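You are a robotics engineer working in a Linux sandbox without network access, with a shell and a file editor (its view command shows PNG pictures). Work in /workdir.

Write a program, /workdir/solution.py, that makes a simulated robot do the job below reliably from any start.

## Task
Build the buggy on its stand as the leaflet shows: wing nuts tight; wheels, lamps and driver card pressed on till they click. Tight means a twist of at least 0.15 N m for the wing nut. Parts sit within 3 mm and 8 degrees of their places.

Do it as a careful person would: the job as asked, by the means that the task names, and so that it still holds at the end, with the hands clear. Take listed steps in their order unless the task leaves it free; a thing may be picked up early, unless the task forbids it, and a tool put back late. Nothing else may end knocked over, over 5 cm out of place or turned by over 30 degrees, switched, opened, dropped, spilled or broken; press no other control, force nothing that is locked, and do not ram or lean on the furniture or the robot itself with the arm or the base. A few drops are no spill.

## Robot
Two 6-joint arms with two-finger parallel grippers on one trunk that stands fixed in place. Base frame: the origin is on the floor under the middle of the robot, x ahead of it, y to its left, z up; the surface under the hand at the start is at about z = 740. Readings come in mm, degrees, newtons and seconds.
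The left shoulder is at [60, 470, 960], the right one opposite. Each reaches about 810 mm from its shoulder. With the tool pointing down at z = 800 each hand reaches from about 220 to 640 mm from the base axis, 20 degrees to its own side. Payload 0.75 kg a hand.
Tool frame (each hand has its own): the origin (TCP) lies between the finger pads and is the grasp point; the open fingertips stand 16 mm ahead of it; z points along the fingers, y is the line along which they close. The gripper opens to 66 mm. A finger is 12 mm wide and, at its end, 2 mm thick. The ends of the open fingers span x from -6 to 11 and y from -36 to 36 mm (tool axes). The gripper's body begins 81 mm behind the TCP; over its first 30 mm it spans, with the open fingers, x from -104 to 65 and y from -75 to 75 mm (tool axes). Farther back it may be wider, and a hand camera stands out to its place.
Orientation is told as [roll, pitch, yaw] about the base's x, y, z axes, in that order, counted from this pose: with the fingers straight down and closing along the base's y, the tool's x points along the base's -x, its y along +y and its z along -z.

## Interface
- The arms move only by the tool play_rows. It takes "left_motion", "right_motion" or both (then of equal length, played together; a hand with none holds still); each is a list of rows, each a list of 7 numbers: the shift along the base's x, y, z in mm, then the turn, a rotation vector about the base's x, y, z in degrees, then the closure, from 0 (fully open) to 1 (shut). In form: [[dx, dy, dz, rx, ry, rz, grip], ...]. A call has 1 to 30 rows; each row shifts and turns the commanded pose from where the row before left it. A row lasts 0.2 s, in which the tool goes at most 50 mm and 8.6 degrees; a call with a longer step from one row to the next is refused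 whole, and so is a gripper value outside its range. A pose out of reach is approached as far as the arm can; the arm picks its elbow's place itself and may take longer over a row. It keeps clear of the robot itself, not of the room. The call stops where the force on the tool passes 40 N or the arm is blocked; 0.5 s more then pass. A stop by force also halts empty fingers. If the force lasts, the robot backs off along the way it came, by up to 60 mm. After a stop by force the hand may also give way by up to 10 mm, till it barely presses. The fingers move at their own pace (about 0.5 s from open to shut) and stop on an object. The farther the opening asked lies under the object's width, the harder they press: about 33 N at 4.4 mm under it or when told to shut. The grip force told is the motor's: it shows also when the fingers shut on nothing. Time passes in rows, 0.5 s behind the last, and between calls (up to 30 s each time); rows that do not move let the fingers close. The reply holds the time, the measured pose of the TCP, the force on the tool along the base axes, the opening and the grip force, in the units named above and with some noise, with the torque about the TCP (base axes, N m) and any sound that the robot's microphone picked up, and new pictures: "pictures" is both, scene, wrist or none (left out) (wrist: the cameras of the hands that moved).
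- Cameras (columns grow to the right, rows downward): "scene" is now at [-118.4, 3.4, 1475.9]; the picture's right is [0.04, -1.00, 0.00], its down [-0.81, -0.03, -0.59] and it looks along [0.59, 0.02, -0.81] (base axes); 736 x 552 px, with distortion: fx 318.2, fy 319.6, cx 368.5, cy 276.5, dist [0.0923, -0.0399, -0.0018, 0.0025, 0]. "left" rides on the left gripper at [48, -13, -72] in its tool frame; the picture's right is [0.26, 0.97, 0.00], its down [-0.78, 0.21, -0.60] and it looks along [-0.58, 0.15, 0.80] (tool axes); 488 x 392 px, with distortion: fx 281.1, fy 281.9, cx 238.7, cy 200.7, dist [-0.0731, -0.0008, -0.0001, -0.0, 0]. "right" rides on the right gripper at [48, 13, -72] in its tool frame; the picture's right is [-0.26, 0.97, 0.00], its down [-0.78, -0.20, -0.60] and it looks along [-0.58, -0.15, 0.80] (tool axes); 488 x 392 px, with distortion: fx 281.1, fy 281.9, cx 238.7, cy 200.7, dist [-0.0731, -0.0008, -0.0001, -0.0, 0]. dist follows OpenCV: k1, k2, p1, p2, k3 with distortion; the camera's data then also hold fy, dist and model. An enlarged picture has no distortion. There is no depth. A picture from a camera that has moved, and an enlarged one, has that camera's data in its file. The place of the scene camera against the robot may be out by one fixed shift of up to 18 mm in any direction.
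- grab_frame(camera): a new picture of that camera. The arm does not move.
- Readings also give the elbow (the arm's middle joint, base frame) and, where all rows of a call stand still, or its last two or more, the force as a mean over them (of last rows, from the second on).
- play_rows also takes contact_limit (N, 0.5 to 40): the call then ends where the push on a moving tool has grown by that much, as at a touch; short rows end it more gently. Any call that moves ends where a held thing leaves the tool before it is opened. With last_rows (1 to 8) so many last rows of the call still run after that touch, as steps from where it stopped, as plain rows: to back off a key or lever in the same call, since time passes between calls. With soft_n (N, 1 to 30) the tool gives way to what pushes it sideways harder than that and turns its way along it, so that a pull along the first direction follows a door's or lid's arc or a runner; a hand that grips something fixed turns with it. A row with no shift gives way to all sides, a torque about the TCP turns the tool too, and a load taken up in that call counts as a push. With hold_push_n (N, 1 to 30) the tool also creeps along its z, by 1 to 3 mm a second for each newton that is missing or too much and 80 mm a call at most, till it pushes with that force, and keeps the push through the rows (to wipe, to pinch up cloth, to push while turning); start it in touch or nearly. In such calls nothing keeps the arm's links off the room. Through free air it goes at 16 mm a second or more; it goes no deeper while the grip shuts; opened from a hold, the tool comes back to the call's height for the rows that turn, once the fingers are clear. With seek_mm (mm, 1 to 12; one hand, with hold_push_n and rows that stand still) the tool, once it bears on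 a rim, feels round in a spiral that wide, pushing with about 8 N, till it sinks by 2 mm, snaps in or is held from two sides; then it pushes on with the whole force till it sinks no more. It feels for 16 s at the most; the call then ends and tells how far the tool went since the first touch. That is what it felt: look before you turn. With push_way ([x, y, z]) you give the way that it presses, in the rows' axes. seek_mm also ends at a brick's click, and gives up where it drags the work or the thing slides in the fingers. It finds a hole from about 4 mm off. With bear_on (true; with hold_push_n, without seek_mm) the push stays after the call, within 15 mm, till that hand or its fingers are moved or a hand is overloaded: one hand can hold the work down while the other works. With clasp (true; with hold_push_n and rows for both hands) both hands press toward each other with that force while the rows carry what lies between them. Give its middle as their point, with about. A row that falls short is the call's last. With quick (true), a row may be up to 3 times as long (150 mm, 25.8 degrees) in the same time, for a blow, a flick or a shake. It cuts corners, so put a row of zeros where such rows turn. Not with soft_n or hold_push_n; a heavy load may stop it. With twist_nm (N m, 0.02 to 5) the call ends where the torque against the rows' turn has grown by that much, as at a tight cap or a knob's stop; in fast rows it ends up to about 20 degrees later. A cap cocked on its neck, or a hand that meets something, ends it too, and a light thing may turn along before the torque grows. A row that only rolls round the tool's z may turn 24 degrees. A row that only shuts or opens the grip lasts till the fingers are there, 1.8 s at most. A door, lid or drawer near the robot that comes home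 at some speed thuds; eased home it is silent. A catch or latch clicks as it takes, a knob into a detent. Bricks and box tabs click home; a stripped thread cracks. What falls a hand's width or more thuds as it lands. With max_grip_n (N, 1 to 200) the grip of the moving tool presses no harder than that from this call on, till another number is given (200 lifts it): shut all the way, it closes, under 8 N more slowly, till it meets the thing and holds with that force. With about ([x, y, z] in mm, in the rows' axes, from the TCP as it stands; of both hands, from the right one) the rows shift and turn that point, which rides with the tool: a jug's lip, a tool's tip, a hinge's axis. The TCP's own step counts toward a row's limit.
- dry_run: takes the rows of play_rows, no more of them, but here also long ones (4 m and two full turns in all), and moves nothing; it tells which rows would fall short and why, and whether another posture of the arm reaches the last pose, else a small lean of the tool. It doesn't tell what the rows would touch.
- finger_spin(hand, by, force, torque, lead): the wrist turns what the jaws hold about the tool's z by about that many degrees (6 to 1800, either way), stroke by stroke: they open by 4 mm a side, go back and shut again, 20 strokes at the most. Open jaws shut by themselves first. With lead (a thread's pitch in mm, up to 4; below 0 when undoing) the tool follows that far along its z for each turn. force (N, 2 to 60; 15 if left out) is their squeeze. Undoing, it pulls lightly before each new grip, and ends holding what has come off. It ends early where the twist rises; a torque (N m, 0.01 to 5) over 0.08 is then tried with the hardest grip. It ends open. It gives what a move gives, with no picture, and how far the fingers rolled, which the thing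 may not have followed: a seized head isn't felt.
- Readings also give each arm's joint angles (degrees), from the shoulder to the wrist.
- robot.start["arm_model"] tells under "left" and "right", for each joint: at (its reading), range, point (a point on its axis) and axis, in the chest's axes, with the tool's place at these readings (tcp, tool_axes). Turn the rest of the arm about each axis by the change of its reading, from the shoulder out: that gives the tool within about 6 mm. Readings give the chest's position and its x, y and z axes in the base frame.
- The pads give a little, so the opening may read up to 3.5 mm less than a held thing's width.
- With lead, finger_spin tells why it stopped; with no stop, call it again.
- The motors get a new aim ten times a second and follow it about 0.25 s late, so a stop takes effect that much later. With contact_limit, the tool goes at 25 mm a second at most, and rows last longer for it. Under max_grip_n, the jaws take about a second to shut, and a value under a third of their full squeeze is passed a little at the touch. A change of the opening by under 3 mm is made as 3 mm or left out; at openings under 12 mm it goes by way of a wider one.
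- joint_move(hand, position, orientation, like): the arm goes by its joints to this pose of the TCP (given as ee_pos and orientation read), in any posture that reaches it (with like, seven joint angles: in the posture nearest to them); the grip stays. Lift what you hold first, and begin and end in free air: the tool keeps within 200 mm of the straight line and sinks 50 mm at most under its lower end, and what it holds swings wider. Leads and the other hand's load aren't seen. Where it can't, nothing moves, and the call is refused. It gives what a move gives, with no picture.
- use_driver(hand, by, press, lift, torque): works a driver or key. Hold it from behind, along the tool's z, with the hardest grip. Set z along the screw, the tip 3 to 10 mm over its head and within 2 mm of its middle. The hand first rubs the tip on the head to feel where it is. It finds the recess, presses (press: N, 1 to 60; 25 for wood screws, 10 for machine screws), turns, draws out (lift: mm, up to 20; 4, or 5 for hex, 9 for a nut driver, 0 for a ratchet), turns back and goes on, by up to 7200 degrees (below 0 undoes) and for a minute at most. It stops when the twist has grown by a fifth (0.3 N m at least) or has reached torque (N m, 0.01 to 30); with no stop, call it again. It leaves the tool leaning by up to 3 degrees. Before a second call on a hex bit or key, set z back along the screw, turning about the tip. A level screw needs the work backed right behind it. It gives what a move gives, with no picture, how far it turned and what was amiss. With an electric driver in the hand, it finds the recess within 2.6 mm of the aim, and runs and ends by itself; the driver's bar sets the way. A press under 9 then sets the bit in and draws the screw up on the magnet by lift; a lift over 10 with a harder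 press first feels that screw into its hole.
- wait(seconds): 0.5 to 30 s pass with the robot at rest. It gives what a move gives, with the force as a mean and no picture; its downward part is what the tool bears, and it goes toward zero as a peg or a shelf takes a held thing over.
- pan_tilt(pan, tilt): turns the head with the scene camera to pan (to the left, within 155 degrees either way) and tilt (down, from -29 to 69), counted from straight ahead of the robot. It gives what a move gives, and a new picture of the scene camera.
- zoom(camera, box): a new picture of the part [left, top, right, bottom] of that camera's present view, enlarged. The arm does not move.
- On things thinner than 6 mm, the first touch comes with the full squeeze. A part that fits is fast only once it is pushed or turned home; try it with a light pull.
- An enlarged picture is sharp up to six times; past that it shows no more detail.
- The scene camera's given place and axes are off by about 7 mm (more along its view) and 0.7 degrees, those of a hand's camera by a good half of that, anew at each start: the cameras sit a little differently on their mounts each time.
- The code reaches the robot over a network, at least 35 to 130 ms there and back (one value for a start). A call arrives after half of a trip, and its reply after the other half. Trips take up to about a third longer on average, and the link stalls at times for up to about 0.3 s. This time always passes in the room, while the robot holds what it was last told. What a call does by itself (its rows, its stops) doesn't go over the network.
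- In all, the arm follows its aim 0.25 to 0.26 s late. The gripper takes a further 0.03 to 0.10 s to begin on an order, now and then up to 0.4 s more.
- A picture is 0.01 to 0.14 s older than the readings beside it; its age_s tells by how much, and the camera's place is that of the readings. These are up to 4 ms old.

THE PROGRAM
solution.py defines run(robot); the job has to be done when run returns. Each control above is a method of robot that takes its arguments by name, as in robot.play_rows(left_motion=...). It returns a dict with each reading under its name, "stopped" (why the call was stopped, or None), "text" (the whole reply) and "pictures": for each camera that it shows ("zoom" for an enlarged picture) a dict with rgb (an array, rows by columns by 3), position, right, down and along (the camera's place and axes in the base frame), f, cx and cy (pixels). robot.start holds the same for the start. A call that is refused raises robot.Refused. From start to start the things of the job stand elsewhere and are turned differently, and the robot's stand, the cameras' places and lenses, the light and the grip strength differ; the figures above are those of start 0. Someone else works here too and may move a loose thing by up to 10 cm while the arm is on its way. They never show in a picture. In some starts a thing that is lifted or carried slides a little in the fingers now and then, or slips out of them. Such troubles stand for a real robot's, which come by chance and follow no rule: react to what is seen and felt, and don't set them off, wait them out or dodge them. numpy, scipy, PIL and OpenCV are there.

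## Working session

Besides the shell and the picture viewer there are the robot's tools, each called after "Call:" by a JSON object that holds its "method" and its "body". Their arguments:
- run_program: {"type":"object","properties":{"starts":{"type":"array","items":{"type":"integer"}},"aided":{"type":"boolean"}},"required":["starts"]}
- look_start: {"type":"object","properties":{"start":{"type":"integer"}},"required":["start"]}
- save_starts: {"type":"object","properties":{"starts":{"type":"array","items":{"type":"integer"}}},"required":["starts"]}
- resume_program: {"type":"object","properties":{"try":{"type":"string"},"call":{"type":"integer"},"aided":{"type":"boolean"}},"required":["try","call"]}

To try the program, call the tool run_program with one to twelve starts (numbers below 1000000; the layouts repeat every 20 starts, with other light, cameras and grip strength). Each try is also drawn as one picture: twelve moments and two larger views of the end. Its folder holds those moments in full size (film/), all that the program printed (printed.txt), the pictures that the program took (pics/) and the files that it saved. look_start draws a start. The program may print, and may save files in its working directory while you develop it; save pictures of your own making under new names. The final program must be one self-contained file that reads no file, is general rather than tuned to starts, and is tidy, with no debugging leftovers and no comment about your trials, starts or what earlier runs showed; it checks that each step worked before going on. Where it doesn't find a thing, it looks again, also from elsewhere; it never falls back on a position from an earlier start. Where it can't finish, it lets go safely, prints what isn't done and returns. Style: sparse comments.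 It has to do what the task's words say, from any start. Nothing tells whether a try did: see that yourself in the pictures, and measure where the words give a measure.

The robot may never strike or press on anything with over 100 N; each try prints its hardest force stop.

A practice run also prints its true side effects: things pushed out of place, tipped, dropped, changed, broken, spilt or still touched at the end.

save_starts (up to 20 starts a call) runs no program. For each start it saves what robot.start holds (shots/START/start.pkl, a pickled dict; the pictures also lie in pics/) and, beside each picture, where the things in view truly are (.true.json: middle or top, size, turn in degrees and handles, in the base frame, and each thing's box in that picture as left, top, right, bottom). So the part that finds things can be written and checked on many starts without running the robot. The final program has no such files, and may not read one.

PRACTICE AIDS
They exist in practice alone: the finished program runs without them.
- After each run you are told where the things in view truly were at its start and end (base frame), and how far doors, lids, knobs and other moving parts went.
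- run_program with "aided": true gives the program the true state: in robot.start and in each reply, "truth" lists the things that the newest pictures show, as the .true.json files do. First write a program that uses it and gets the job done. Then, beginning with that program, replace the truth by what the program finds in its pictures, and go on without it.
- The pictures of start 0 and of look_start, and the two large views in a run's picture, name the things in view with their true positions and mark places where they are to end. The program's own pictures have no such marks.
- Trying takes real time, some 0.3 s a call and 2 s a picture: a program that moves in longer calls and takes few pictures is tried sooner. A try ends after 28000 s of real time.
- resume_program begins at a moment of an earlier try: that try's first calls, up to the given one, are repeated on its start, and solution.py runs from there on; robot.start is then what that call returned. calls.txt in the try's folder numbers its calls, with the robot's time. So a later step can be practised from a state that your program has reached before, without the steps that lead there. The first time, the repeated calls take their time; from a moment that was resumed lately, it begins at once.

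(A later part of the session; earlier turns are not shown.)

Call:
{"method": "run_program", "body": {"starts": [10,11,12,13,14,15,16,17,18,19]}}

```text
start 10: the program ran to its end; ended at 4 s after 5 calls; force stops 1, the hardest at 40 N; side effects: none; picture: runs/005_start10/film.png
truly, at the start (base frame, mm): yellow drive motor middle [405.0, 232.0, 760.0], turned 0.0 degrees; yellow drive motor middle [535.0, 232.0, 760.0], turned 180.0 degrees; yellow drive motor middle [405.0, -232.0, 760.0], turned 0.0 degrees; yellow drive motor middle [535.0, -232.0, 760.0], turned -180.0 degrees; teal clamp bar middle [457.0, 340.0, 760.0], turned -90.0 degrees; teal clamp bar middle [509.0, 340.0, 760.0], turned -90.0 degrees; grey bumper middle [299.0, 189.0, 755.0], turned -89.0 degrees; block battery middle [357.0, -347.0, 773.0], turned 157.0 degrees; flag mast middle [580.0, -353.0, 801.0], turned -90.0 degrees; red wheel middle [363.0, 134.0, 775.0], turned 0.0 degrees; red wheel middle [453.0, 134.0, 775.0], turned -180.0 degrees; red wheel middle [363.0, -134.0, 775.0], turned 0.0 degrees; red wheel middle [453.0, -134.0, 775.0], turned 180.0 degrees; wing nut middle [563.0, 292.0, 755.0], turned -5.0 degrees; amber lamp middle [611.0, -383.0, 756.0], turned -90.0 degrees; wing nut middle [399.0, 376.0, 755.0], turned -158.0 degrees
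truly, at the end (base frame, mm): yellow drive motor middle [405.0, 232.0, 760.0], turned 0.0 degrees; yellow drive motor middle [535.0, 232.0, 760.0], turned 180.0 degrees; yellow drive motor middle [405.0, -232.0, 760.0], turned 0.0 degrees; yellow drive motor middle [535.0, -232.0, 760.0], turned -180.0 degrees; teal clamp bar middle [457.0, 340.0, 760.0], turned -90.0 degrees; teal clamp bar middle [509.0, 340.0, 760.0], turned -90.0 degrees; grey bumper middle [299.0, 189.0, 755.0], turned -89.0 degrees; block battery middle [357.0, -347.0, 773.0], turned 157.0 degrees; flag mast middle [580.0, -353.0, 801.0], turned -90.0 degrees; red wheel middle [363.0, 134.0, 775.0], turned 0.0 degrees; red wheel middle [453.0, 134.0, 775.0], turned -180.0 degrees; red wheel middle [363.0, -134.0, 775.0], turned 0.0 degrees; red wheel middle [453.0, -134.0, 775.0], turned 180.0 degrees; wing nut middle [563.0, 292.0, 755.0], turned -5.0 degrees; amber lamp middle [611.0, -383.0, 756.0], turned -90.0 degrees; wing nut middle [399.0, 376.0, 755.0], turned -158.0 degrees

start 11: the program ran to its end; ended at 5 s after 5 calls; force stops 0; side effects: none; picture: runs/005_start11/film.png
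truly, at the start (base frame, mm): yellow drive motor middle [405.0, 282.0, 760.0], turned 0.0 degrees; yellow drive motor middle [535.0, 282.0, 760.0], turned -180.0 degrees; yellow drive motor middle [405.0, -182.0, 760.0], turned 0.0 degrees; yellow drive motor middle [535.0, -182.0, 760.0], turned -180.0 degrees; teal clamp bar middle [457.0, 390.0, 760.0], turned -90.0 degrees; teal clamp bar middle [509.0, 390.0, 760.0], turned -90.0 degrees; grey bumper middle [651.0, 445.0, 750.0], turned 81.0 degrees; block battery middle [415.0, -227.0, 773.0], turned -154.0 degrees; flag mast middle [580.0, -303.0, 801.0], turned -90.0 degrees; red wheel middle [363.0, 184.0, 775.0], turned 0.0 degrees; red wheel middle [453.0, 184.0, 775.0], turned -180.0 degrees; red wheel middle [363.0, -84.0, 775.0], turned 0.0 degrees; red wheel middle [453.0, -84.0, 775.0], turned 180.0 degrees; wing nut middle [360.0, 443.0, 755.0], turned 81.0 degrees; amber lamp middle [513.0, -97.0, 756.0], turned -75.0 degrees; wing nut middle [548.0, 436.0, 755.0], turned 117.0 degrees
truly, at the end (base frame, mm): yellow drive motor middle [405.0, 282.0, 760.0], turned 0.0 degrees; yellow drive motor middle [535.0, 282.0, 760.0], turned -180.0 degrees; yellow drive motor middle [405.0, -182.0, 760.0], turned 0.0 degrees; yellow drive motor middle [535.0, -182.0, 760.0], turned -180.0 degrees; teal clamp bar middle [457.0, 390.0, 760.0], turned -90.0 degrees; teal clamp bar middle [509.0, 390.0, 760.0], turned -90.0 degrees; grey bumper middle [651.0, 445.0, 750.0], turned 81.0 degrees; block battery middle [415.0, -227.0, 773.0], turned -154.0 degrees; flag mast middle [580.0, -303.0, 801.0], turned -90.0 degrees; red wheel middle [363.0, 184.0, 775.0], turned 0.0 degrees; red wheel middle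 [453.0, 184.0, 775.0], turned -180.0 degrees; red wheel middle [363.0, -84.0, 775.0], turned 0.0 degrees; red wheel middle [453.0, -84.0, 775.0], turned 180.0 degrees; wing nut middle [360.0, 443.0, 755.0], turned 81.0 degrees; amber lamp middle [513.0, -97.0, 756.0], turned -75.0 degrees; wing nut middle [548.0, 436.0, 755.0], turned 117.0 degrees

start 12: the program ran to its end; ended at 5 s after 5 calls; force stops 0; side effects: none; picture: runs/005_start12/film.png
truly, at the start (base frame, mm): yellow drive motor middle [355.0, 282.0, 760.0], turned 0.0 degrees; yellow drive motor middle [485.0, 282.0, 760.0], turned 180.0 degrees; yellow drive motor middle [355.0, -182.0, 760.0], turned 0.0 degrees; yellow drive motor middle [485.0, -182.0, 760.0], turned -180.0 degrees; teal clamp bar middle [407.0, 390.0, 760.0], turned -90.0 degrees; teal clamp bar middle [459.0, 390.0, 760.0], turned -90.0 degrees; grey bumper middle [479.0, 467.0, 755.0], turned 180.0 degrees; block battery middle [409.0, -246.0, 773.0], turned 46.0 degrees; flag mast middle [530.0, -303.0, 801.0], turned -90.0 degrees; red wheel middle [313.0, 184.0, 775.0], turned 0.0 degrees; red wheel middle [403.0, 184.0, 775.0], turned -180.0 degrees; red wheel middle [313.0, -84.0, 775.0], turned 0.0 degrees; red wheel middle [403.0, -84.0, 775.0], turned 180.0 degrees; wing nut middle [371.0, 399.0, 755.0], turned -50.0 degrees; amber lamp middle [373.0, -368.0, 756.0], turned -81.0 degrees; wing nut middle [307.0, 403.0, 755.0], turned -132.0 degrees
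truly, at the end (base frame, mm): yellow drive motor middle [355.0, 282.0, 760.0], turned 0.0 degrees; yellow drive motor middle [485.0, 282.0, 760.0], turned 180.0 degrees; yellow drive motor middle [355.0, -182.0, 760.0], turned 0.0 degrees; yellow drive motor middle [485.0, -182.0, 760.0], turned -180.0 degrees; teal clamp bar middle [407.0, 390.0, 760.0], turned -90.0 degrees; teal clamp bar middle [459.0, 390.0, 760.0], turned -90.0 degrees; grey bumper middle [479.0, 467.0, 755.0], turned 180.0 degrees; block battery middle [409.0, -246.0, 773.0], turned 46.0 degrees; flag mast middle [530.0, -303.0, 801.0], turned -90.0 degrees; red wheel middle [313.0, 184.0, 775.0], turned 0.0 degrees; red wheel middle [403.0, 184.0, 775.0], turned -180.0 degrees; red wheel middle [313.0, -84.0, 775.0], turned 0.0 degrees; red wheel middle [403.0, -84.0, 775.0], turned 180.0 degrees; wing nut middle [371.0, 399.0, 755.0], turned -50.0 degrees; amber lamp middle [373.0, -368.0, 756.0], turned -81.0 degrees; wing nut middle [307.0, 403.0, 755.0], turned -132.0 degrees

start 13: the program ran to its end; ended at 5 s after 5 calls; force stops 1, the hardest at 58 N; side effects: none; picture: runs/005_start13/film.png
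truly, at the start (base frame, mm): yellow drive motor middle [455.0, 232.0, 760.0], turned 0.0 degrees; yellow drive motor middle [585.0, 232.0, 760.0], turned 180.0 degrees; yellow drive motor middle [455.0, -232.0, 760.0], turned 0.0 degrees; yellow drive motor middle [585.0, -232.0, 760.0], turned -180.0 degrees; teal clamp bar middle [507.0, 340.0, 760.0], turned -90.0 degrees; teal clamp bar middle [559.0, 340.0, 760.0], turned -90.0 degrees; grey bumper middle [366.0, 319.0, 755.0], turned 116.0 degrees; block battery middle [508.0, -374.0, 773.0], turned -41.0 degrees; flag mast middle [630.0, -353.0, 801.0], turned -90.0 degrees; red wheel middle [413.0, 134.0, 775.0], turned 0.0 degrees; red wheel middle [503.0, 134.0, 775.0], turned -180.0 degrees; red wheel middle [413.0, -134.0, 775.0], turned 0.0 degrees; red wheel middle [503.0, -134.0, 775.0], turned 180.0 degrees; wing nut middle [445.0, 353.0, 755.0], turned -35.0 degrees; amber lamp middle [696.0, -411.0, 747.0], turned 69.0 degrees; wing nut middle [625.0, 391.0, 755.0], turned -133.0 degrees
truly, at the end (base frame, mm): yellow drive motor middle [455.0, 232.0, 760.0], turned 0.0 degrees; yellow drive motor middle [585.0, 232.0, 760.0], turned 180.0 degrees; yellow drive motor middle [455.0, -232.0, 760.0], turned 0.0 degrees; yellow drive motor middle [585.0, -232.0, 760.0], turned -180.0 degrees; teal clamp bar middle [507.0, 340.0, 760.0], turned -90.0 degrees; teal clamp bar middle [559.0, 340.0, 760.0], turned -90.0 degrees; grey bumper middle [366.0, 319.0, 755.0], turned 116.0 degrees; block battery middle [508.0, -374.0, 773.0], turned -41.0 degrees; flag mast middle [630.0, -353.0, 801.0], turned -90.0 degrees; red wheel middle [413.0, 134.0, 775.0], turned 0.0 degrees; red wheel middle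 [503.0, 134.0, 775.0], turned -180.0 degrees; red wheel middle [413.0, -134.0, 775.0], turned 0.0 degrees; red wheel middle [503.0, -134.0, 775.0], turned 180.0 degrees; wing nut middle [445.0, 353.0, 755.0], turned -35.0 degrees; amber lamp middle [696.0, -411.0, 747.0], turned 69.0 degrees; wing nut middle [625.0, 391.0, 755.0], turned -133.0 degrees

start 14: the program ran to its end; ended at 5 s after 5 calls; force stops 1, the hardest at 46 N; side effects: none; picture: runs/005_start14/film.png
truly, at the start (base frame, mm): yellow drive motor middle [455.0, 232.0, 760.0], turned 0.0 degrees; yellow drive motor middle [585.0, 232.0, 760.0], turned 180.0 degrees; yellow drive motor middle [455.0, -232.0, 760.0], turned 0.0 degrees; yellow drive motor middle [585.0, -232.0, 760.0], turned -180.0 degrees; teal clamp bar middle [507.0, 340.0, 760.0], turned -90.0 degrees; teal clamp bar middle [559.0, 340.0, 760.0], turned -90.0 degrees; grey bumper middle [347.0, 181.0, 755.0], turned -110.0 degrees; block battery middle [505.0, -316.0, 773.0], turned 141.0 degrees; flag mast middle [630.0, -353.0, 801.0], turned -90.0 degrees; red wheel middle [413.0, 134.0, 775.0], turned 0.0 degrees; red wheel middle [503.0, 134.0, 775.0], turned -180.0 degrees; red wheel middle [413.0, -134.0, 775.0], turned 0.0 degrees; red wheel middle [503.0, -134.0, 775.0], turned 180.0 degrees; wing nut middle [399.0, 366.0, 755.0], turned 56.0 degrees; amber lamp middle [330.0, -37.0, 747.0], turned -134.0 degrees; wing nut middle [435.0, 324.0, 755.0], turned -99.0 degrees
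truly, at the end (base frame, mm): yellow drive motor middle [455.0, 232.0, 760.0], turned 0.0 degrees; yellow drive motor middle [585.0, 232.0, 760.0], turned 180.0 degrees; yellow drive motor middle [455.0, -232.0, 760.0], turned 0.0 degrees; yellow drive motor middle [585.0, -232.0, 760.0], turned -180.0 degrees; teal clamp bar middle [507.0, 340.0, 760.0], turned -90.0 degrees; teal clamp bar middle [559.0, 340.0, 760.0], turned -90.0 degrees; grey bumper middle [347.0, 181.0, 755.0], turned -110.0 degrees; block battery middle [505.0, -316.0, 773.0], turned 141.0 degrees; flag mast middle [630.0, -353.0, 801.0], turned -90.0 degrees; red wheel middle [413.0, 134.0, 775.0], turned 0.0 degrees; red wheel middle [503.0, 134.0, 775.0], turned -180.0 degrees; red wheel middle [413.0, -134.0, 775.0], turned 0.0 degrees; red wheel middle [503.0, -134.0, 775.0], turned 180.0 degrees; wing nut middle [399.0, 366.0, 755.0], turned 56.0 degrees; amber lamp middle [330.0, -37.0, 747.0], turned -134.0 degrees; wing nut middle [435.0, 324.0, 755.0], turned -99.0 degrees

start 15: the program ran to its end; ended at 5 s after 5 calls; force stops 1, the hardest at 40 N; side effects: none; picture: runs/005_start15/film.png
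truly, at the start (base frame, mm): yellow drive motor middle [405.0, 232.0, 760.0], turned 0.0 degrees; yellow drive motor middle [534.0, 232.0, 760.0], turned -180.0 degrees; yellow drive motor middle [406.0, -232.0, 760.0], turned 0.0 degrees; yellow drive motor middle [535.0, -232.0, 760.0], turned -180.0 degrees; teal clamp bar middle [457.0, 340.0, 760.0], turned -90.0 degrees; teal clamp bar middle [509.0, 340.0, 760.0], turned -90.0 degrees; grey bumper middle [297.0, 231.0, 755.0], turned 10.0 degrees; block battery middle [485.0, -402.0, 773.0], turned -55.0 degrees; flag mast middle [580.0, -353.0, 801.0], turned -90.0 degrees; red wheel middle [363.0, 134.0, 775.0], turned 0.0 degrees; red wheel middle [453.0, 134.0, 775.0], turned -180.0 degrees; red wheel middle [364.0, -134.0, 775.0], turned 0.0 degrees; red wheel middle [454.0, -134.0, 775.0], turned -180.0 degrees; wing nut middle [390.0, 343.0, 755.0], turned 1.0 degrees; amber lamp middle [376.0, -450.0, 747.0], turned -34.0 degrees; wing nut middle [396.0, 403.0, 755.0], turned -93.0 degrees
truly, at the end (base frame, mm): yellow drive motor middle [405.0, 232.0, 760.0], turned 0.0 degrees; yellow drive motor middle [534.0, 232.0, 760.0], turned -180.0 degrees; yellow drive motor middle [406.0, -232.0, 760.0], turned 0.0 degrees; yellow drive motor middle [535.0, -232.0, 760.0], turned -180.0 degrees; teal clamp bar middle [457.0, 340.0, 760.0], turned -90.0 degrees; teal clamp bar middle [509.0, 340.0, 760.0], turned -90.0 degrees; grey bumper middle [297.0, 231.0, 755.0], turned 10.0 degrees; block battery middle [485.0, -402.0, 773.0], turned -55.0 degrees; flag mast middle [580.0, -353.0, 801.0], turned -90.0 degrees; red wheel middle [363.0, 134.0, 775.0], turned 0.0 degrees; red wheel middle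 [453.0, 134.0, 775.0], turned -180.0 degrees; red wheel middle [364.0, -134.0, 775.0], turned 0.0 degrees; red wheel middle [454.0, -134.0, 775.0], turned -180.0 degrees; wing nut middle [390.0, 343.0, 755.0], turned 1.0 degrees; amber lamp middle [376.0, -450.0, 747.0], turned -34.0 degrees; wing nut middle [396.0, 403.0, 755.0], turned -93.0 degrees

start 16: the program ran to its end; ended at 5 s after 5 calls; force stops 0; side effects: none; picture: runs/005_start16/film.png
truly, at the start (base frame, mm): yellow drive motor middle [405.0, 332.0, 760.0], turned 0.0 degrees; yellow drive motor middle [535.0, 332.0, 760.0], turned 180.0 degrees; yellow drive motor middle [405.0, -132.0, 760.0], turned 0.0 degrees; yellow drive motor middle [535.0, -132.0, 760.0], turned -180.0 degrees; teal clamp bar middle [457.0, 440.0, 760.0], turned -90.0 degrees; teal clamp bar middle [509.0, 440.0, 760.0], turned -90.0 degrees; grey bumper middle [613.0, 439.0, 755.0], turned -128.0 degrees; block battery middle [500.0, -204.0, 773.0], turned 103.0 degrees; flag mast middle [580.0, -253.0, 801.0], turned -90.0 degrees; red wheel middle [363.0, 234.0, 775.0], turned 0.0 degrees; red wheel middle [453.0, 234.0, 775.0], turned -180.0 degrees; red wheel middle [363.0, -34.0, 775.0], turned 0.0 degrees; red wheel middle [453.0, -34.0, 775.0], turned 180.0 degrees; wing nut middle [380.0, 472.0, 757.0], turned -70.0 degrees; amber lamp middle [652.0, -237.0, 747.0], turned 159.0 degrees; wing nut middle [353.0, 388.0, 755.0], turned -72.0 degrees
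truly, at the end (base frame, mm): yellow drive motor middle [405.0, 332.0, 760.0], turned 0.0 degrees; yellow drive motor middle [535.0, 332.0, 760.0], turned 180.0 degrees; yellow drive motor middle [405.0, -132.0, 760.0], turned 0.0 degrees; yellow drive motor middle [535.0, -132.0, 760.0], turned -180.0 degrees; teal clamp bar middle [457.0, 440.0, 760.0], turned -90.0 degrees; teal clamp bar middle [509.0, 440.0, 760.0], turned -90.0 degrees; grey bumper middle [613.0, 439.0, 755.0], turned -128.0 degrees; block battery middle [500.0, -204.0, 773.0], turned 103.0 degrees; flag mast middle [580.0, -253.0, 801.0], turned -90.0 degrees; red wheel middle [363.0, 234.0, 775.0], turned 0.0 degrees; red wheel middle [453.0, 234.0, 775.0], turned -180.0 degrees; red wheel middle [363.0, -34.0, 775.0], turned 0.0 degrees; red wheel middle [453.0, -34.0, 775.0], turned 180.0 degrees; wing nut middle [380.0, 472.0, 757.0], turned -70.0 degrees; amber lamp middle [652.0, -237.0, 747.0], turned 159.0 degrees; wing nut middle [353.0, 388.0, 755.0], turned -72.0 degrees

start 17: the program ran to its end; ended at 5 s after 5 calls; force stops 0; side effects: none; picture: runs/005_start17/film.png
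truly, at the start (base frame, mm): yellow drive motor middle [355.0, 282.0, 760.0], turned 0.0 degrees; yellow drive motor middle [485.0, 282.0, 760.0], turned 180.0 degrees; yellow drive motor middle [355.0, -182.0, 760.0], turned 0.0 degrees; yellow drive motor middle [485.0, -182.0, 760.0], turned -180.0 degrees; teal clamp bar middle [407.0, 390.0, 760.0], turned -90.0 degrees; teal clamp bar middle [459.0, 390.0, 760.0], turned -90.0 degrees; grey bumper middle [556.0, 407.0, 755.0], turned 67.0 degrees; block battery middle [410.0, -257.0, 773.0], turned 130.0 degrees; flag mast middle [530.0, -303.0, 801.0], turned -90.0 degrees; red wheel middle [313.0, 184.0, 775.0], turned 0.0 degrees; red wheel middle [403.0, 184.0, 775.0], turned -180.0 degrees; red wheel middle [313.0, -84.0, 775.0], turned 0.0 degrees; red wheel middle [403.0, -84.0, 775.0], turned 180.0 degrees; wing nut middle [421.0, 308.0, 755.0], turned -92.0 degrees; amber lamp middle [288.0, 39.0, 756.0], turned -20.0 degrees; wing nut middle [496.0, 371.0, 755.0], turned 63.0 degrees
truly, at the end (base frame, mm): yellow drive motor middle [355.0, 282.0, 760.0], turned 0.0 degrees; yellow drive motor middle [485.0, 282.0, 760.0], turned 180.0 degrees; yellow drive motor middle [355.0, -182.0, 760.0], turned 0.0 degrees; yellow drive motor middle [485.0, -182.0, 760.0], turned -180.0 degrees; teal clamp bar middle [407.0, 390.0, 760.0], turned -90.0 degrees; teal clamp bar middle [459.0, 390.0, 760.0], turned -90.0 degrees; grey bumper middle [556.0, 407.0, 755.0], turned 67.0 degrees; block battery middle [410.0, -257.0, 773.0], turned 130.0 degrees; flag mast middle [530.0, -303.0, 801.0], turned -90.0 degrees; red wheel middle [313.0, 184.0, 775.0], turned 0.0 degrees; red wheel middle [403.0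, 184.0, 775.0], turned -180.0 degrees; red wheel middle [313.0, -84.0, 775.0], turned 0.0 degrees; red wheel middle [403.0, -84.0, 775.0], turned 180.0 degrees; wing nut middle [421.0, 308.0, 755.0], turned -92.0 degrees; amber lamp middle [288.0, 39.0, 756.0], turned -20.0 degrees; wing nut middle [496.0, 371.0, 755.0], turned 63.0 degrees

start 18: the program ran to its end; ended at 4 s after 5 calls; force stops 0; side effects: none; picture: runs/005_start18/film.png
truly, at the start (base frame, mm): yellow drive motor middle [455.0, 332.0, 760.0], turned 0.0 degrees; yellow drive motor middle [585.0, 332.0, 760.0], turned 180.0 degrees; yellow drive motor middle [455.0, -132.0, 760.0], turned 0.0 degrees; yellow drive motor middle [585.0, -132.0, 760.0], turned -180.0 degrees; teal clamp bar middle [507.0, 440.0, 760.0], turned -90.0 degrees; teal clamp bar middle [559.0, 440.0, 760.0], turned -90.0 degrees; grey bumper middle [331.0, 424.0, 746.0], turned 89.0 degrees; block battery middle [568.0, -256.0, 773.0], turned 92.0 degrees; flag mast middle [630.0, -253.0, 801.0], turned -90.0 degrees; red wheel middle [413.0, 234.0, 775.0], turned 0.0 degrees; red wheel middle [503.0, 234.0, 775.0], turned -180.0 degrees; red wheel middle [413.0, -34.0, 775.0], turned 0.0 degrees; red wheel middle [503.0, -34.0, 775.0], turned 180.0 degrees; wing nut middle [424.0, 458.0, 755.0], turned 39.0 degrees; amber lamp middle [378.0, 72.0, 756.0], turned 167.0 degrees; wing nut middle [449.0, 386.0, 755.0], turned -69.0 degrees
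truly, at the end (base frame, mm): yellow drive motor middle [455.0, 332.0, 760.0], turned 0.0 degrees; yellow drive motor middle [585.0, 332.0, 760.0], turned 180.0 degrees; yellow drive motor middle [455.0, -132.0, 760.0], turned 0.0 degrees; yellow drive motor middle [585.0, -132.0, 760.0], turned -180.0 degrees; teal clamp bar middle [507.0, 440.0, 760.0], turned -90.0 degrees; teal clamp bar middle [559.0, 440.0, 760.0], turned -90.0 degrees; grey bumper middle [331.0, 424.0, 746.0], turned 89.0 degrees; block battery middle [568.0, -256.0, 773.0], turned 92.0 degrees; flag mast middle [630.0, -253.0, 801.0], turned -90.0 degrees; red wheel middle [413.0, 234.0, 775.0], turned 0.0 degrees; red wheel middle [503.0, 234.0, 775.0], turned -180.0 degrees; red wheel middle [413.0, -34.0, 775.0], turned 0.0 degrees; red wheel middle [503.0, -34.0, 775.0], turned 180.0 degrees; wing nut middle [424.0, 458.0, 755.0], turned 39.0 degrees; amber lamp middle [378.0, 72.0, 756.0], turned 167.0 degrees; wing nut middle [449.0, 386.0, 755.0], turned -69.0 degrees

start 19: the program ran to its end; ended at 5 s after 5 calls; force stops 0; side effects: none; picture: runs/005_start19/film.png
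truly, at the start (base frame, mm): yellow drive motor middle [405.0, 282.0, 760.0], turned 0.0 degrees; yellow drive motor middle [535.0, 282.0, 760.0], turned 180.0 degrees; yellow drive motor middle [405.0, -182.0, 760.0], turned 0.0 degrees; yellow drive motor middle [535.0, -182.0, 760.0], turned -180.0 degrees; teal clamp bar middle [457.0, 390.0, 760.0], turned -90.0 degrees; teal clamp bar middle [509.0, 390.0, 760.0], turned -90.0 degrees; grey bumper middle [598.0, 427.0, 755.0], turned 72.0 degrees; block battery middle [572.0, -230.0, 773.0], turned -167.0 degrees; flag mast middle [580.0, -303.0, 801.0], turned -90.0 degrees; red wheel middle [363.0, 184.0, 775.0], turned 0.0 degrees; red wheel middle [453.0, 184.0, 775.0], turned -180.0 degrees; red wheel middle [363.0, -84.0, 775.0], turned 0.0 degrees; red wheel middle [453.0, -84.0, 775.0], turned 180.0 degrees; wing nut middle [365.0, 375.0, 755.0], turned 123.0 degrees; amber lamp middle [606.0, -334.0, 756.0], turned -88.0 degrees; wing nut middle [458.0, 316.0, 755.0], turned -93.0 degrees
truly, at the end (base frame, mm): yellow drive motor middle [405.0, 282.0, 760.0], turned 0.0 degrees; yellow drive motor middle [535.0, 282.0, 760.0], turned 180.0 degrees; yellow drive motor middle [405.0, -182.0, 760.0], turned 0.0 degrees; yellow drive motor middle [535.0, -182.0, 760.0], turned -180.0 degrees; teal clamp bar middle [457.0, 390.0, 760.0], turned -90.0 degrees; teal clamp bar middle [509.0, 390.0, 760.0], turned -90.0 degrees; grey bumper middle [598.0, 427.0, 755.0], turned 72.0 degrees; block battery middle [572.0, -230.0, 773.0], turned -167.0 degrees; flag mast middle [580.0, -303.0, 801.0], turned -90.0 degrees; red wheel middle [363.0, 184.0, 775.0], turned 0.0 degrees; red wheel middle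 [453.0, 184.0, 775.0], turned -180.0 degrees; red wheel middle [363.0, -84.0, 775.0], turned 0.0 degrees; red wheel middle [453.0, -84.0, 775.0], turned 180.0 degrees; wing nut middle [365.0, 375.0, 755.0], turned 123.0 degrees; amber lamp middle [606.0, -334.0, 756.0], turned -88.0 degrees; wing nut middle [458.0, 316.0, 755.0], turned -93.0 degrees
```

```bash
cd /workdir; ls runs/004_start4/pics | head -20; cat runs/004_start4/calls.txt; mkdir -p tmp; cat > tools_m.py <<'EOF'
import cv2,sys,numpy as np
def montage(files,cols,out,w=None,crop=None,labels=None):
    ims=[]
    for i,f in enumerate(files):
        im=cv2.imread(f) if isinstance(f,str) else f.copy()
        if crop: im=im[crop[1]:crop[3],crop[0]:crop[2]].copy()
        if w: im=cv2.resize(im,(w,int(im.shape[0]*w/im.shape[1])),interpolation=cv2.INTER_AREA if w<im.shape[1] else cv2.INTER_CUBIC)
        if labels: cv2.putText(im,str(labels[i]),(4,16),0,0.55,(0,255,255),1,cv2.LINE_AA)
        ims.append(im)
    H=max(i.shape[0] for i in ims);W=max(i.shape[1] for i in ims)
    rows=(len(ims)+cols-1)//cols
    M=np.zeros((rows*H,cols*W,3),np.uint8)
    for k,im in enumerate(ims):
        M[k//cols*H:k//cols*H+im.shape[0],k%cols*W:k%cols*W+im.shape[1]]=im
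    cv2.imwrite(out,M)
EOF
python3 -c "
from tools_m import *
import glob
d=lambda s:glob.glob(f'runs/00[45]_start{s}')[0]
for j in range(2):
    montage([d(s)+'/pics/002_zoom.png' for s in range(j*10,j*10+10)],2,f'tmp/ov{j}.png',crop=(0,130,736,430),labels=list(range(j*10,j*10+10)))
"
```

```text
000_left.json
000_left.png
000_right.json
000_right.png
000_scene.json
000_scene.png
002_scene.json
002_scene.png
003_zoom.json
003_zoom.png
004_zoom.json
004_zoom.png
005_zoom.json
005_zoom.png
1 3.1 s play_rows
2 4.3 s pan_tilt
3 4.3 s zoom
4 4.4 s zoom
5 4.5 s zoom[ WARN:0@0.012] global loadsave.cpp:275 findDecoder imread_('runs/004_start0/pics/002_zoom.png'): can't open/read file: check file path/integrity
Traceback (most recent call last):
  File "<string>", line 6, in <module>
    montage([d(s)+'/pics/002_zoom.png' for s in range(j*10,j*10+10)],2,f'tmp/ov{j}.png',crop=(0,130,736,430),labels=list(range(j*10,j*10+10)))
    ~~~~~~~^^^^^^^^^^^^^^^^^^^^^^^^^^^^^^^^^^^^^^^^^^^^^^^^^^^^^^^^^^^^^^^^^^^^^^^^^^^^^^^^^^^^^^^^^^^^^^^^^^^^^^^^^^^^^^^^^^^^^^^^^^^^^^^^^^^
  File "/workdir/tools_m.py", line 6, in montage
    if crop: im=im[crop[1]:crop[3],crop[0]:crop[2]].copy()
                ~~^^^^^^^^^^^^^^^^^^^^^^^^^^^^^^^^^
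TypeError: 'NoneType' object is not subscriptable
```

View /workdir/tmp/ov0.png

```text
The path /workdir/tmp/ov0.png does not exist. Please provide a valid path.
```

View /workdir/tmp/ov1.png

```text
The path /workdir/tmp/ov1.png does not exist. Please provide a valid path.
```

View /workdir/runs/004_start4/pics/001_scene.png

```text
The path /workdir/runs/004_start4/pics/001_scene.png does not exist. Please provide a valid path.
```

```bash
cd /workdir; python3 -c "
from tools_m import *
import glob
d=lambda s:glob.glob(f'runs/00[45]_start{s}')[0]
for j in range(2):
    montage([d(s)+'/pics/003_zoom.png' for s in range(j*10,j*10+10)],2,f'tmp/ov{j}.png',crop=(0,130,736,430),labels=list(range(j*10,j*10+10)))
"
```

```text
(no output)
```

View /workdir/tmp/ov0.png

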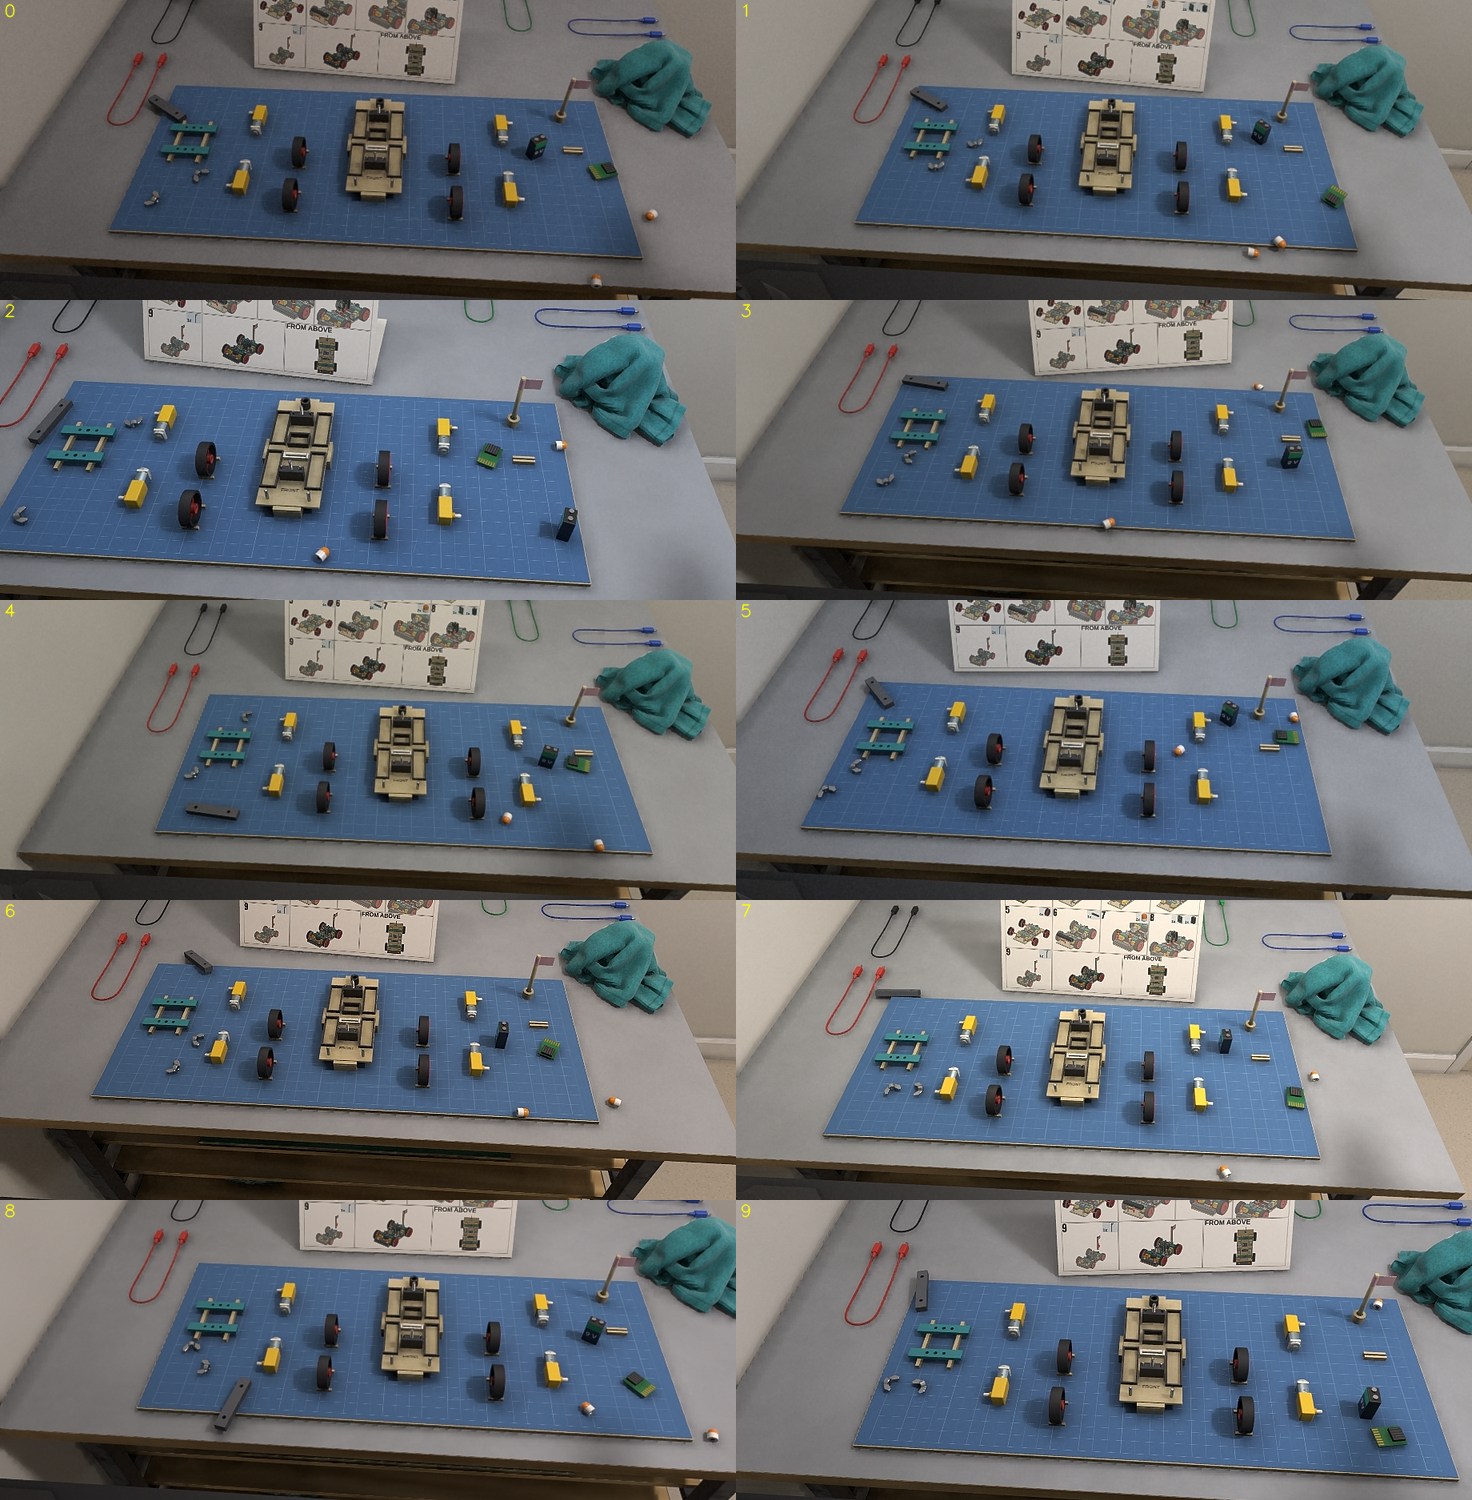

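View /workdir/tmp/ov1.png

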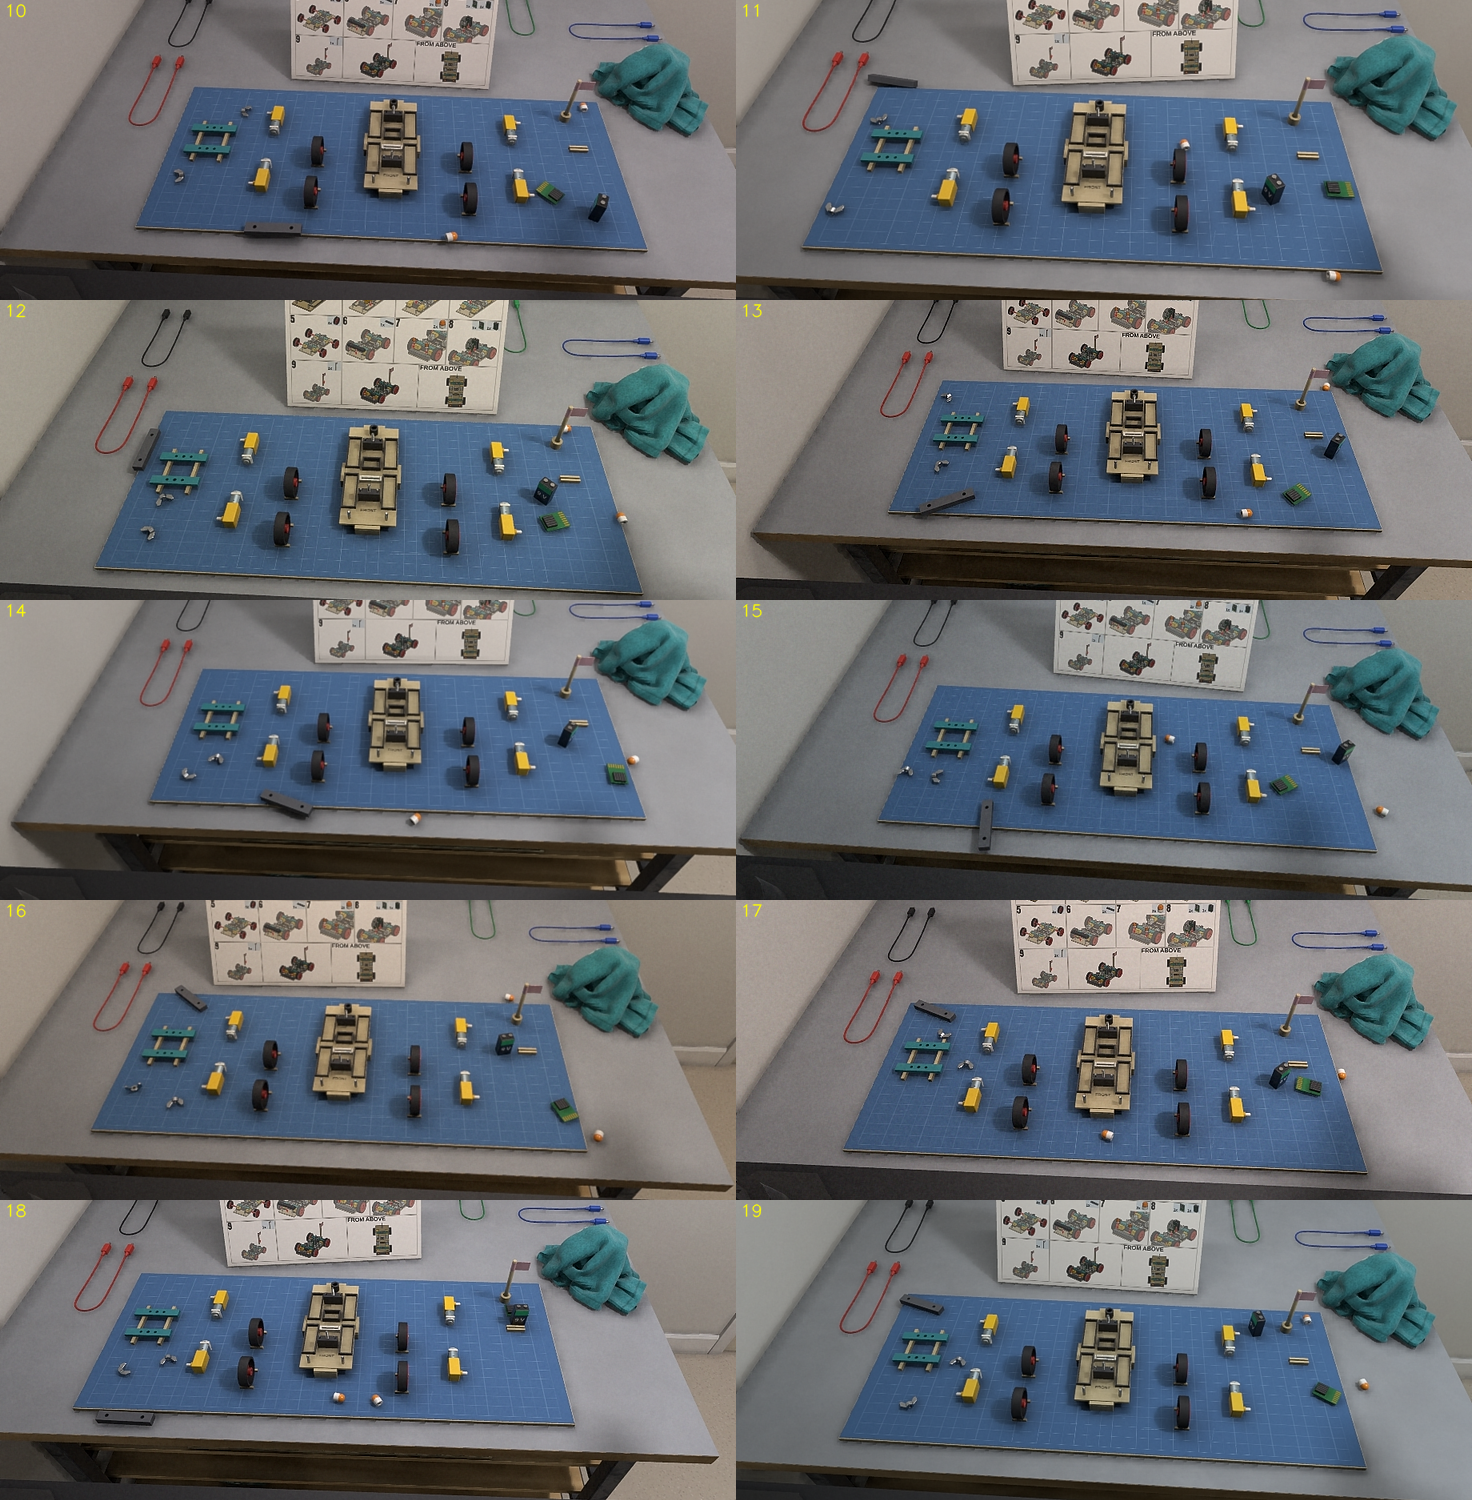

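View /workdir/runs/004_start4/pics/002_scene.png

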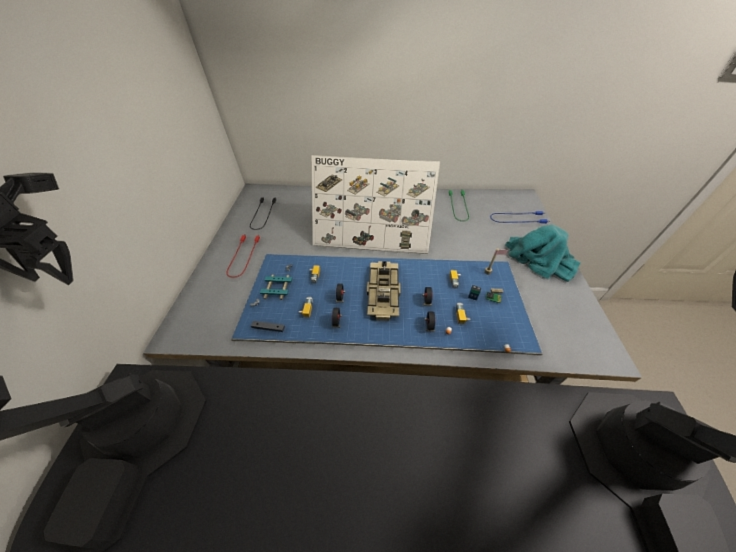

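```bash
cd /workdir; cat > dev0.py <<'EOF'
import numpy as np, pickle, os, math
from scipy.spatial.transform import Rotation as Rot
R0=np.diag([-1.,1,-1])
def Rrpy(o): return Rot.from_euler('xyz',o,degrees=True).as_matrix()@R0
def rv(v): return Rot.from_rotvec(v,degrees=True).as_matrix()
def tov(R): return Rot.from_matrix(R).as_rotvec(degrees=True)
def ori(yaw=0,pitch=0,roll=0): return Rrpy([roll,pitch,yaw])
class Bot:
    def __init__(s,robot):
        s.r=robot; s.last=robot.start; s.log=[]; s.g={'left':0,'right':0}; s.n=0
        s.cmd={h:s.pose(h) for h in ('left','right')}
    def pose(s,h): return np.array(s.last[h+'_ee_pos'],float),Rrpy(s.last[h+'_orientation'])
    def call(s,name,tag=None,**k):
        r=getattr(s.r,name)(**k); s.n+=1
        if 'left_ee_pos' in r: s.last=r
        rec={a:b for a,b in s.last.items() if a not in('pictures','truth')}
        rec.update(n=s.n,name=name,tag=tag,pics=r.get('pictures'),text=r.get('text'),cmd={h:s.cmd[h] for h in s.cmd},truth=r.get('truth'))
        s.log.append(rec)
        return r
    def go(s,h,p,R,speed=40,pictures='none',tag=None,still=1,**k):
        p0,Rc=s.cmd[h]; d=np.array(p,float)-p0; w=tov(R@Rc.T)
        n=max(1,math.ceil(max(np.linalg.norm(d)/speed,np.linalg.norm(w)/8)))
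        rows=[[*(d/n),*(w/n),s.g[h]]]*n+[[0]*6+[s.g[h]]]*still
        s.cmd[h]=(np.array(p,float),R)
        while rows:
            r=s.call('play_rows',tag=tag,pictures=pictures if len(rows)<=30 else 'none',**{h+'_motion':rows[:30]},**k); rows=rows[30:]
            if r['stopped']: print('STOP',r['stopped']); break
        return r
    def err(s,h):
        p,R=s.pose(h); return np.round(p-s.cmd[h][0],1),np.round(tov(R@s.cmd[h][1].T),1)
    def zoom(s,cam,u,v,w,tag=None):
        W,H=(736,552) if cam=='scene' else (488,392)
        h=w*H/W; u=min(max(u,w/2),W-w/2); v=min(max(v,h/2),H-h/2)
        return s.call('zoom',tag=tag,camera=cam,box=[int(u-w/2),int(v-h/2),int(u+w/2),int(v+h/2)])
    def save(s,name='log.pkl'):
        pickle.dump(dict(start={k:v for k,v in s.r.start.items() if k!='pictures'},log=s.log),open(name,'wb'))
def px(p,P):
    d=np.array(P)-p['position']; z=d@p['along']
    return p['cx']+p['f']*(d@p['right'])/z, p['cy']+p['f']*(d@p['down'])/z
EOF
cat > solution.py <<'EOF'
import sys,os; sys.path.insert(0,'/workdir')
from dev0 import *
def run(robot):
    print(os.getcwd(), os.cpu_count())
    b=Bot(robot)
    try:
        b.go('right',[350,-350,1000],ori())
        p=b.call('pan_tilt',pan=3,tilt=48)['pictures']['scene']
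        for yaw,pitch in [(0,0),(90,0),(-90,0),(0,45),(0,-45)]:
            b.go('left',[450,100,950],ori(yaw,pitch)); print(b.err('left'),b.last['left_joint angles'])
            b.zoom('scene',*px(p,[450,100,1020]),170)
        for P,yaw,pitch in [([470,50,880],0,0),([400,50,840],0,0),([540,50,850],0,0),([470,50,860],-90,0),([400,50,860],-90,0),([540,50,860],-90,0),([470,50,880],0,30),([400,50,860],0,30),([540,50,860],0,30)]:
            r=b.go('left',P,ori(yaw,pitch),pictures='wrist'); print(b.err('left'),b.last['left_joint angles'],b.last['left_contact_force'])
            b.zoom('left',244,130,244)
        print(r['text'])
    finally: b.save()
EOF
```

```text
(no output)
```

Call:
{"method": "run_program", "body": {"starts": [0]}}

```text
start 0: the program ran to its end; ended at 38 s after 30 calls; force stops 0; side effects: none; picture: runs/006_start0/film.png
truly, at the start (base frame, mm): yellow drive motor middle [405.0, 282.0, 760.0], turned 0.0 degrees; yellow drive motor middle [534.0, 282.0, 760.0], turned -180.0 degrees; yellow drive motor middle [406.0, -182.0, 760.0], turned 0.0 degrees; yellow drive motor middle [535.0, -182.0, 760.0], turned -180.0 degrees; teal clamp bar middle [457.0, 390.0, 760.0], turned -90.0 degrees; teal clamp bar middle [509.0, 390.0, 760.0], turned -90.0 degrees; grey bumper middle [562.0, 460.0, 755.0], turned -123.0 degrees; block battery middle [489.0, -230.0, 773.0], turned 120.0 degrees; flag mast middle [580.0, -303.0, 801.0], turned -90.0 degrees; red wheel middle [363.0, 184.0, 775.0], turned 0.0 degrees; red wheel middle [453.0, 184.0, 775.0], turned -180.0 degrees; red wheel middle [364.0, -84.0, 775.0], turned 0.0 degrees; red wheel middle [454.0, -84.0, 775.0], turned -180.0 degrees; wing nut middle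 [355.0, 415.0, 755.0], turned 162.0 degrees; amber lamp middle [254.0, -290.0, 747.0], turned 82.0 degrees; wing nut middle [409.0, 351.0, 755.0], turned -34.0 degrees
truly, at the end (base frame, mm): yellow drive motor middle [407.0, 282.0, 760.0], turned 0.0 degrees; yellow drive motor middle [536.0, 282.0, 760.0], turned 180.0 degrees; yellow drive motor middle [407.0, -182.0, 760.0], turned 0.0 degrees; yellow drive motor middle [536.0, -182.0, 760.0], turned -180.0 degrees; block battery middle [491.0, -230.0, 773.0], turned 120.0 degrees; flag mast middle [582.0, -303.0, 801.0], turned -90.0 degrees; red wheel middle [366.0, 184.0, 775.0], turned 0.0 degrees; red wheel middle [458.0, 184.0, 775.0], turned -180.0 degrees; red wheel middle [366.0, -84.0, 775.0], turned 0.0 degrees; red wheel middle [458.0, -84.0, 775.0], turned 180.0 degrees; wing nut middle [357.0, 415.0, 755.0], turned 162.0 degrees; amber lamp middle [254.0, -290.0, 747.0], turned 82.0 degrees; wing nut middle [410.0, 351.0, 755.0], turned -34.0 degrees; amber lamp middle [374.0, -403.0, 747.0], turned 40.0 degrees; green driver card middle [459.0, -343.0, 755.0], turned 17.0 degrees; buggy chassis middle [488.0, 50.0, 787.0], turned -90.0 degrees
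array([ 0.5,  3. , -0.3]), array([ 0.2,  0.3, -0.2])) [43.2, 39.7, 0.0, 51.0, 0.1, 89.7, 43.0]
(array([ 1.3,  2.1, -1.4]), array([1.9, 0.1, 0. ])) [43.7, 41.0, 0.0, 48.8, -1.3, 91.5, 133.6]
(array([-2.5, -0.9, -1.2]), array([ 0.2,  1.8, -0.1])) [43.3, 41.0, 0.0, 48.9, 1.1, 91.6, -46.8]
(array([ -3.3,  -0.5, -16.6]), array([-28.2, -24.5, -65.9])) [42.8, 60.8, 0.0, 15.2, 2.8, 117.5, -27.8]
(array([1.1, 3. , 1.7]), array([ 66.1, -26.4, -29. ])) [63.2, 31.5, 0.0, 99.6, -95.9, 67.5, 57.8]
(array([-4.3,  4.3, -2.9]), array([ 26.3, -26.3, -67.2])) [56.1, 41.6, 0.0, 68.7, -37.4, 60.1, 3.0] [-7.4, 10.9, 0.8]
(array([ -1.7,   6.5, -11.3]), array([ 27. , -25.3, -67.6])) [62.6, 39.9, 0.0, 82.1, -41.8, 55.7, 16.3] [5.8, -11.0, -3.4]
(array([-3.5,  5.5, -5.3]), array([ 26.2, -26.1, -67. ])) [50.1, 54.3, 0.0, 50.9, -34.7, 61.1, -5.6] [-10.1, 12.7, 0.7]
(array([-6.6,  3. , -5.7]), array([-27.3, -24.3, -66.4])) [38.1, 37.6, 0.0, 80.8, 36.6, 41.7, -144.1] [-6.3, 4.1, 1.5]
(array([ -2.7,   5.8, -11.4]), array([-27.2, -23.9, -66.3])) [43.1, 29.8, 0.0, 96.3, 41.0, 33.2, -146.2] [8.1, -7.2, -3.5]
(array([-6.9,  2.4, -3.5]), array([-27.5, -24.6, -67. ])) [33.6, 48.8, 0.0, 59.1, 32.9, 52.6, -141.5] [-12.8, 7.9, 1.1]
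(array([ 1. ,  5.8, -2.9]), array([-10.4, -26.3, -70.8])) [47.8, 59.1, 0.0, 28.6, -7.6, 93.7, -23.1] [-10.3, 12.4, -0.3]
(array([ -5.4,   8.3, -16.2]), array([-10. , -24.5, -71.4])) [53.7, 45.6, 0.0, 61.0, -7.6, 77.4, -15.4] [2.2, -3.0, -4.3]
(array([-57.8,   6.1,  -7.4]), array([-10.1, -25.4, -70.5])) [47.0, 67.8, 0.0, 16.0, -7.7, 98.4, -24.2] [-1.0, -0.3, -0.6]
time: 37.5
left_ee_pos: [482.2, 56.1, 852.6]
left_orientation: [6.1, 5.1, -69.9]
left_contact_force: [-1.0, -0.3, -0.6]
left_moment: [0.11, 0.01, 0.16]
left_grip_width: 65.9
left_grip_force: 0.0
left_joint angles: [47.0, 67.8, 0.0, 16.0, -7.7, 98.4, -24.2]
left_elbow: [264.7, 250.0, 1018.1]
left hand out of reach, approached as far as the arm can: row 3 (row 3: joint 2 at its end (1 is at the shoulder); short by 21.0 mm and 0.0 degrees)
right_ee_pos: [347.6, -352.5, 1001.9]
right_orientation: [0.6, 0.4, -0.1]
right_contact_force: [2.4, 0.7, -1.0]
right_moment: [-0.01, 0.03, -0.06]
right_grip_width: 65.9
right_grip_force: 0.1
right_joint angles: [21.8, -7.8, 0.0, 110.1, 0.7, 78.0, 21.8]
right_elbow: [77.0, -462.9, 1264.9]
left joints allow a turn about the tool's z of: [150.0, -200.0]
chest position: [-0.0, 0.1, 960.1]
chest axes: [[1.0, 0.0, 0.0], [0.0, 1.0, 0.0], [0.0, 0.0, 1.0]]
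head pan, tilt: [3.0, 48.0]
```

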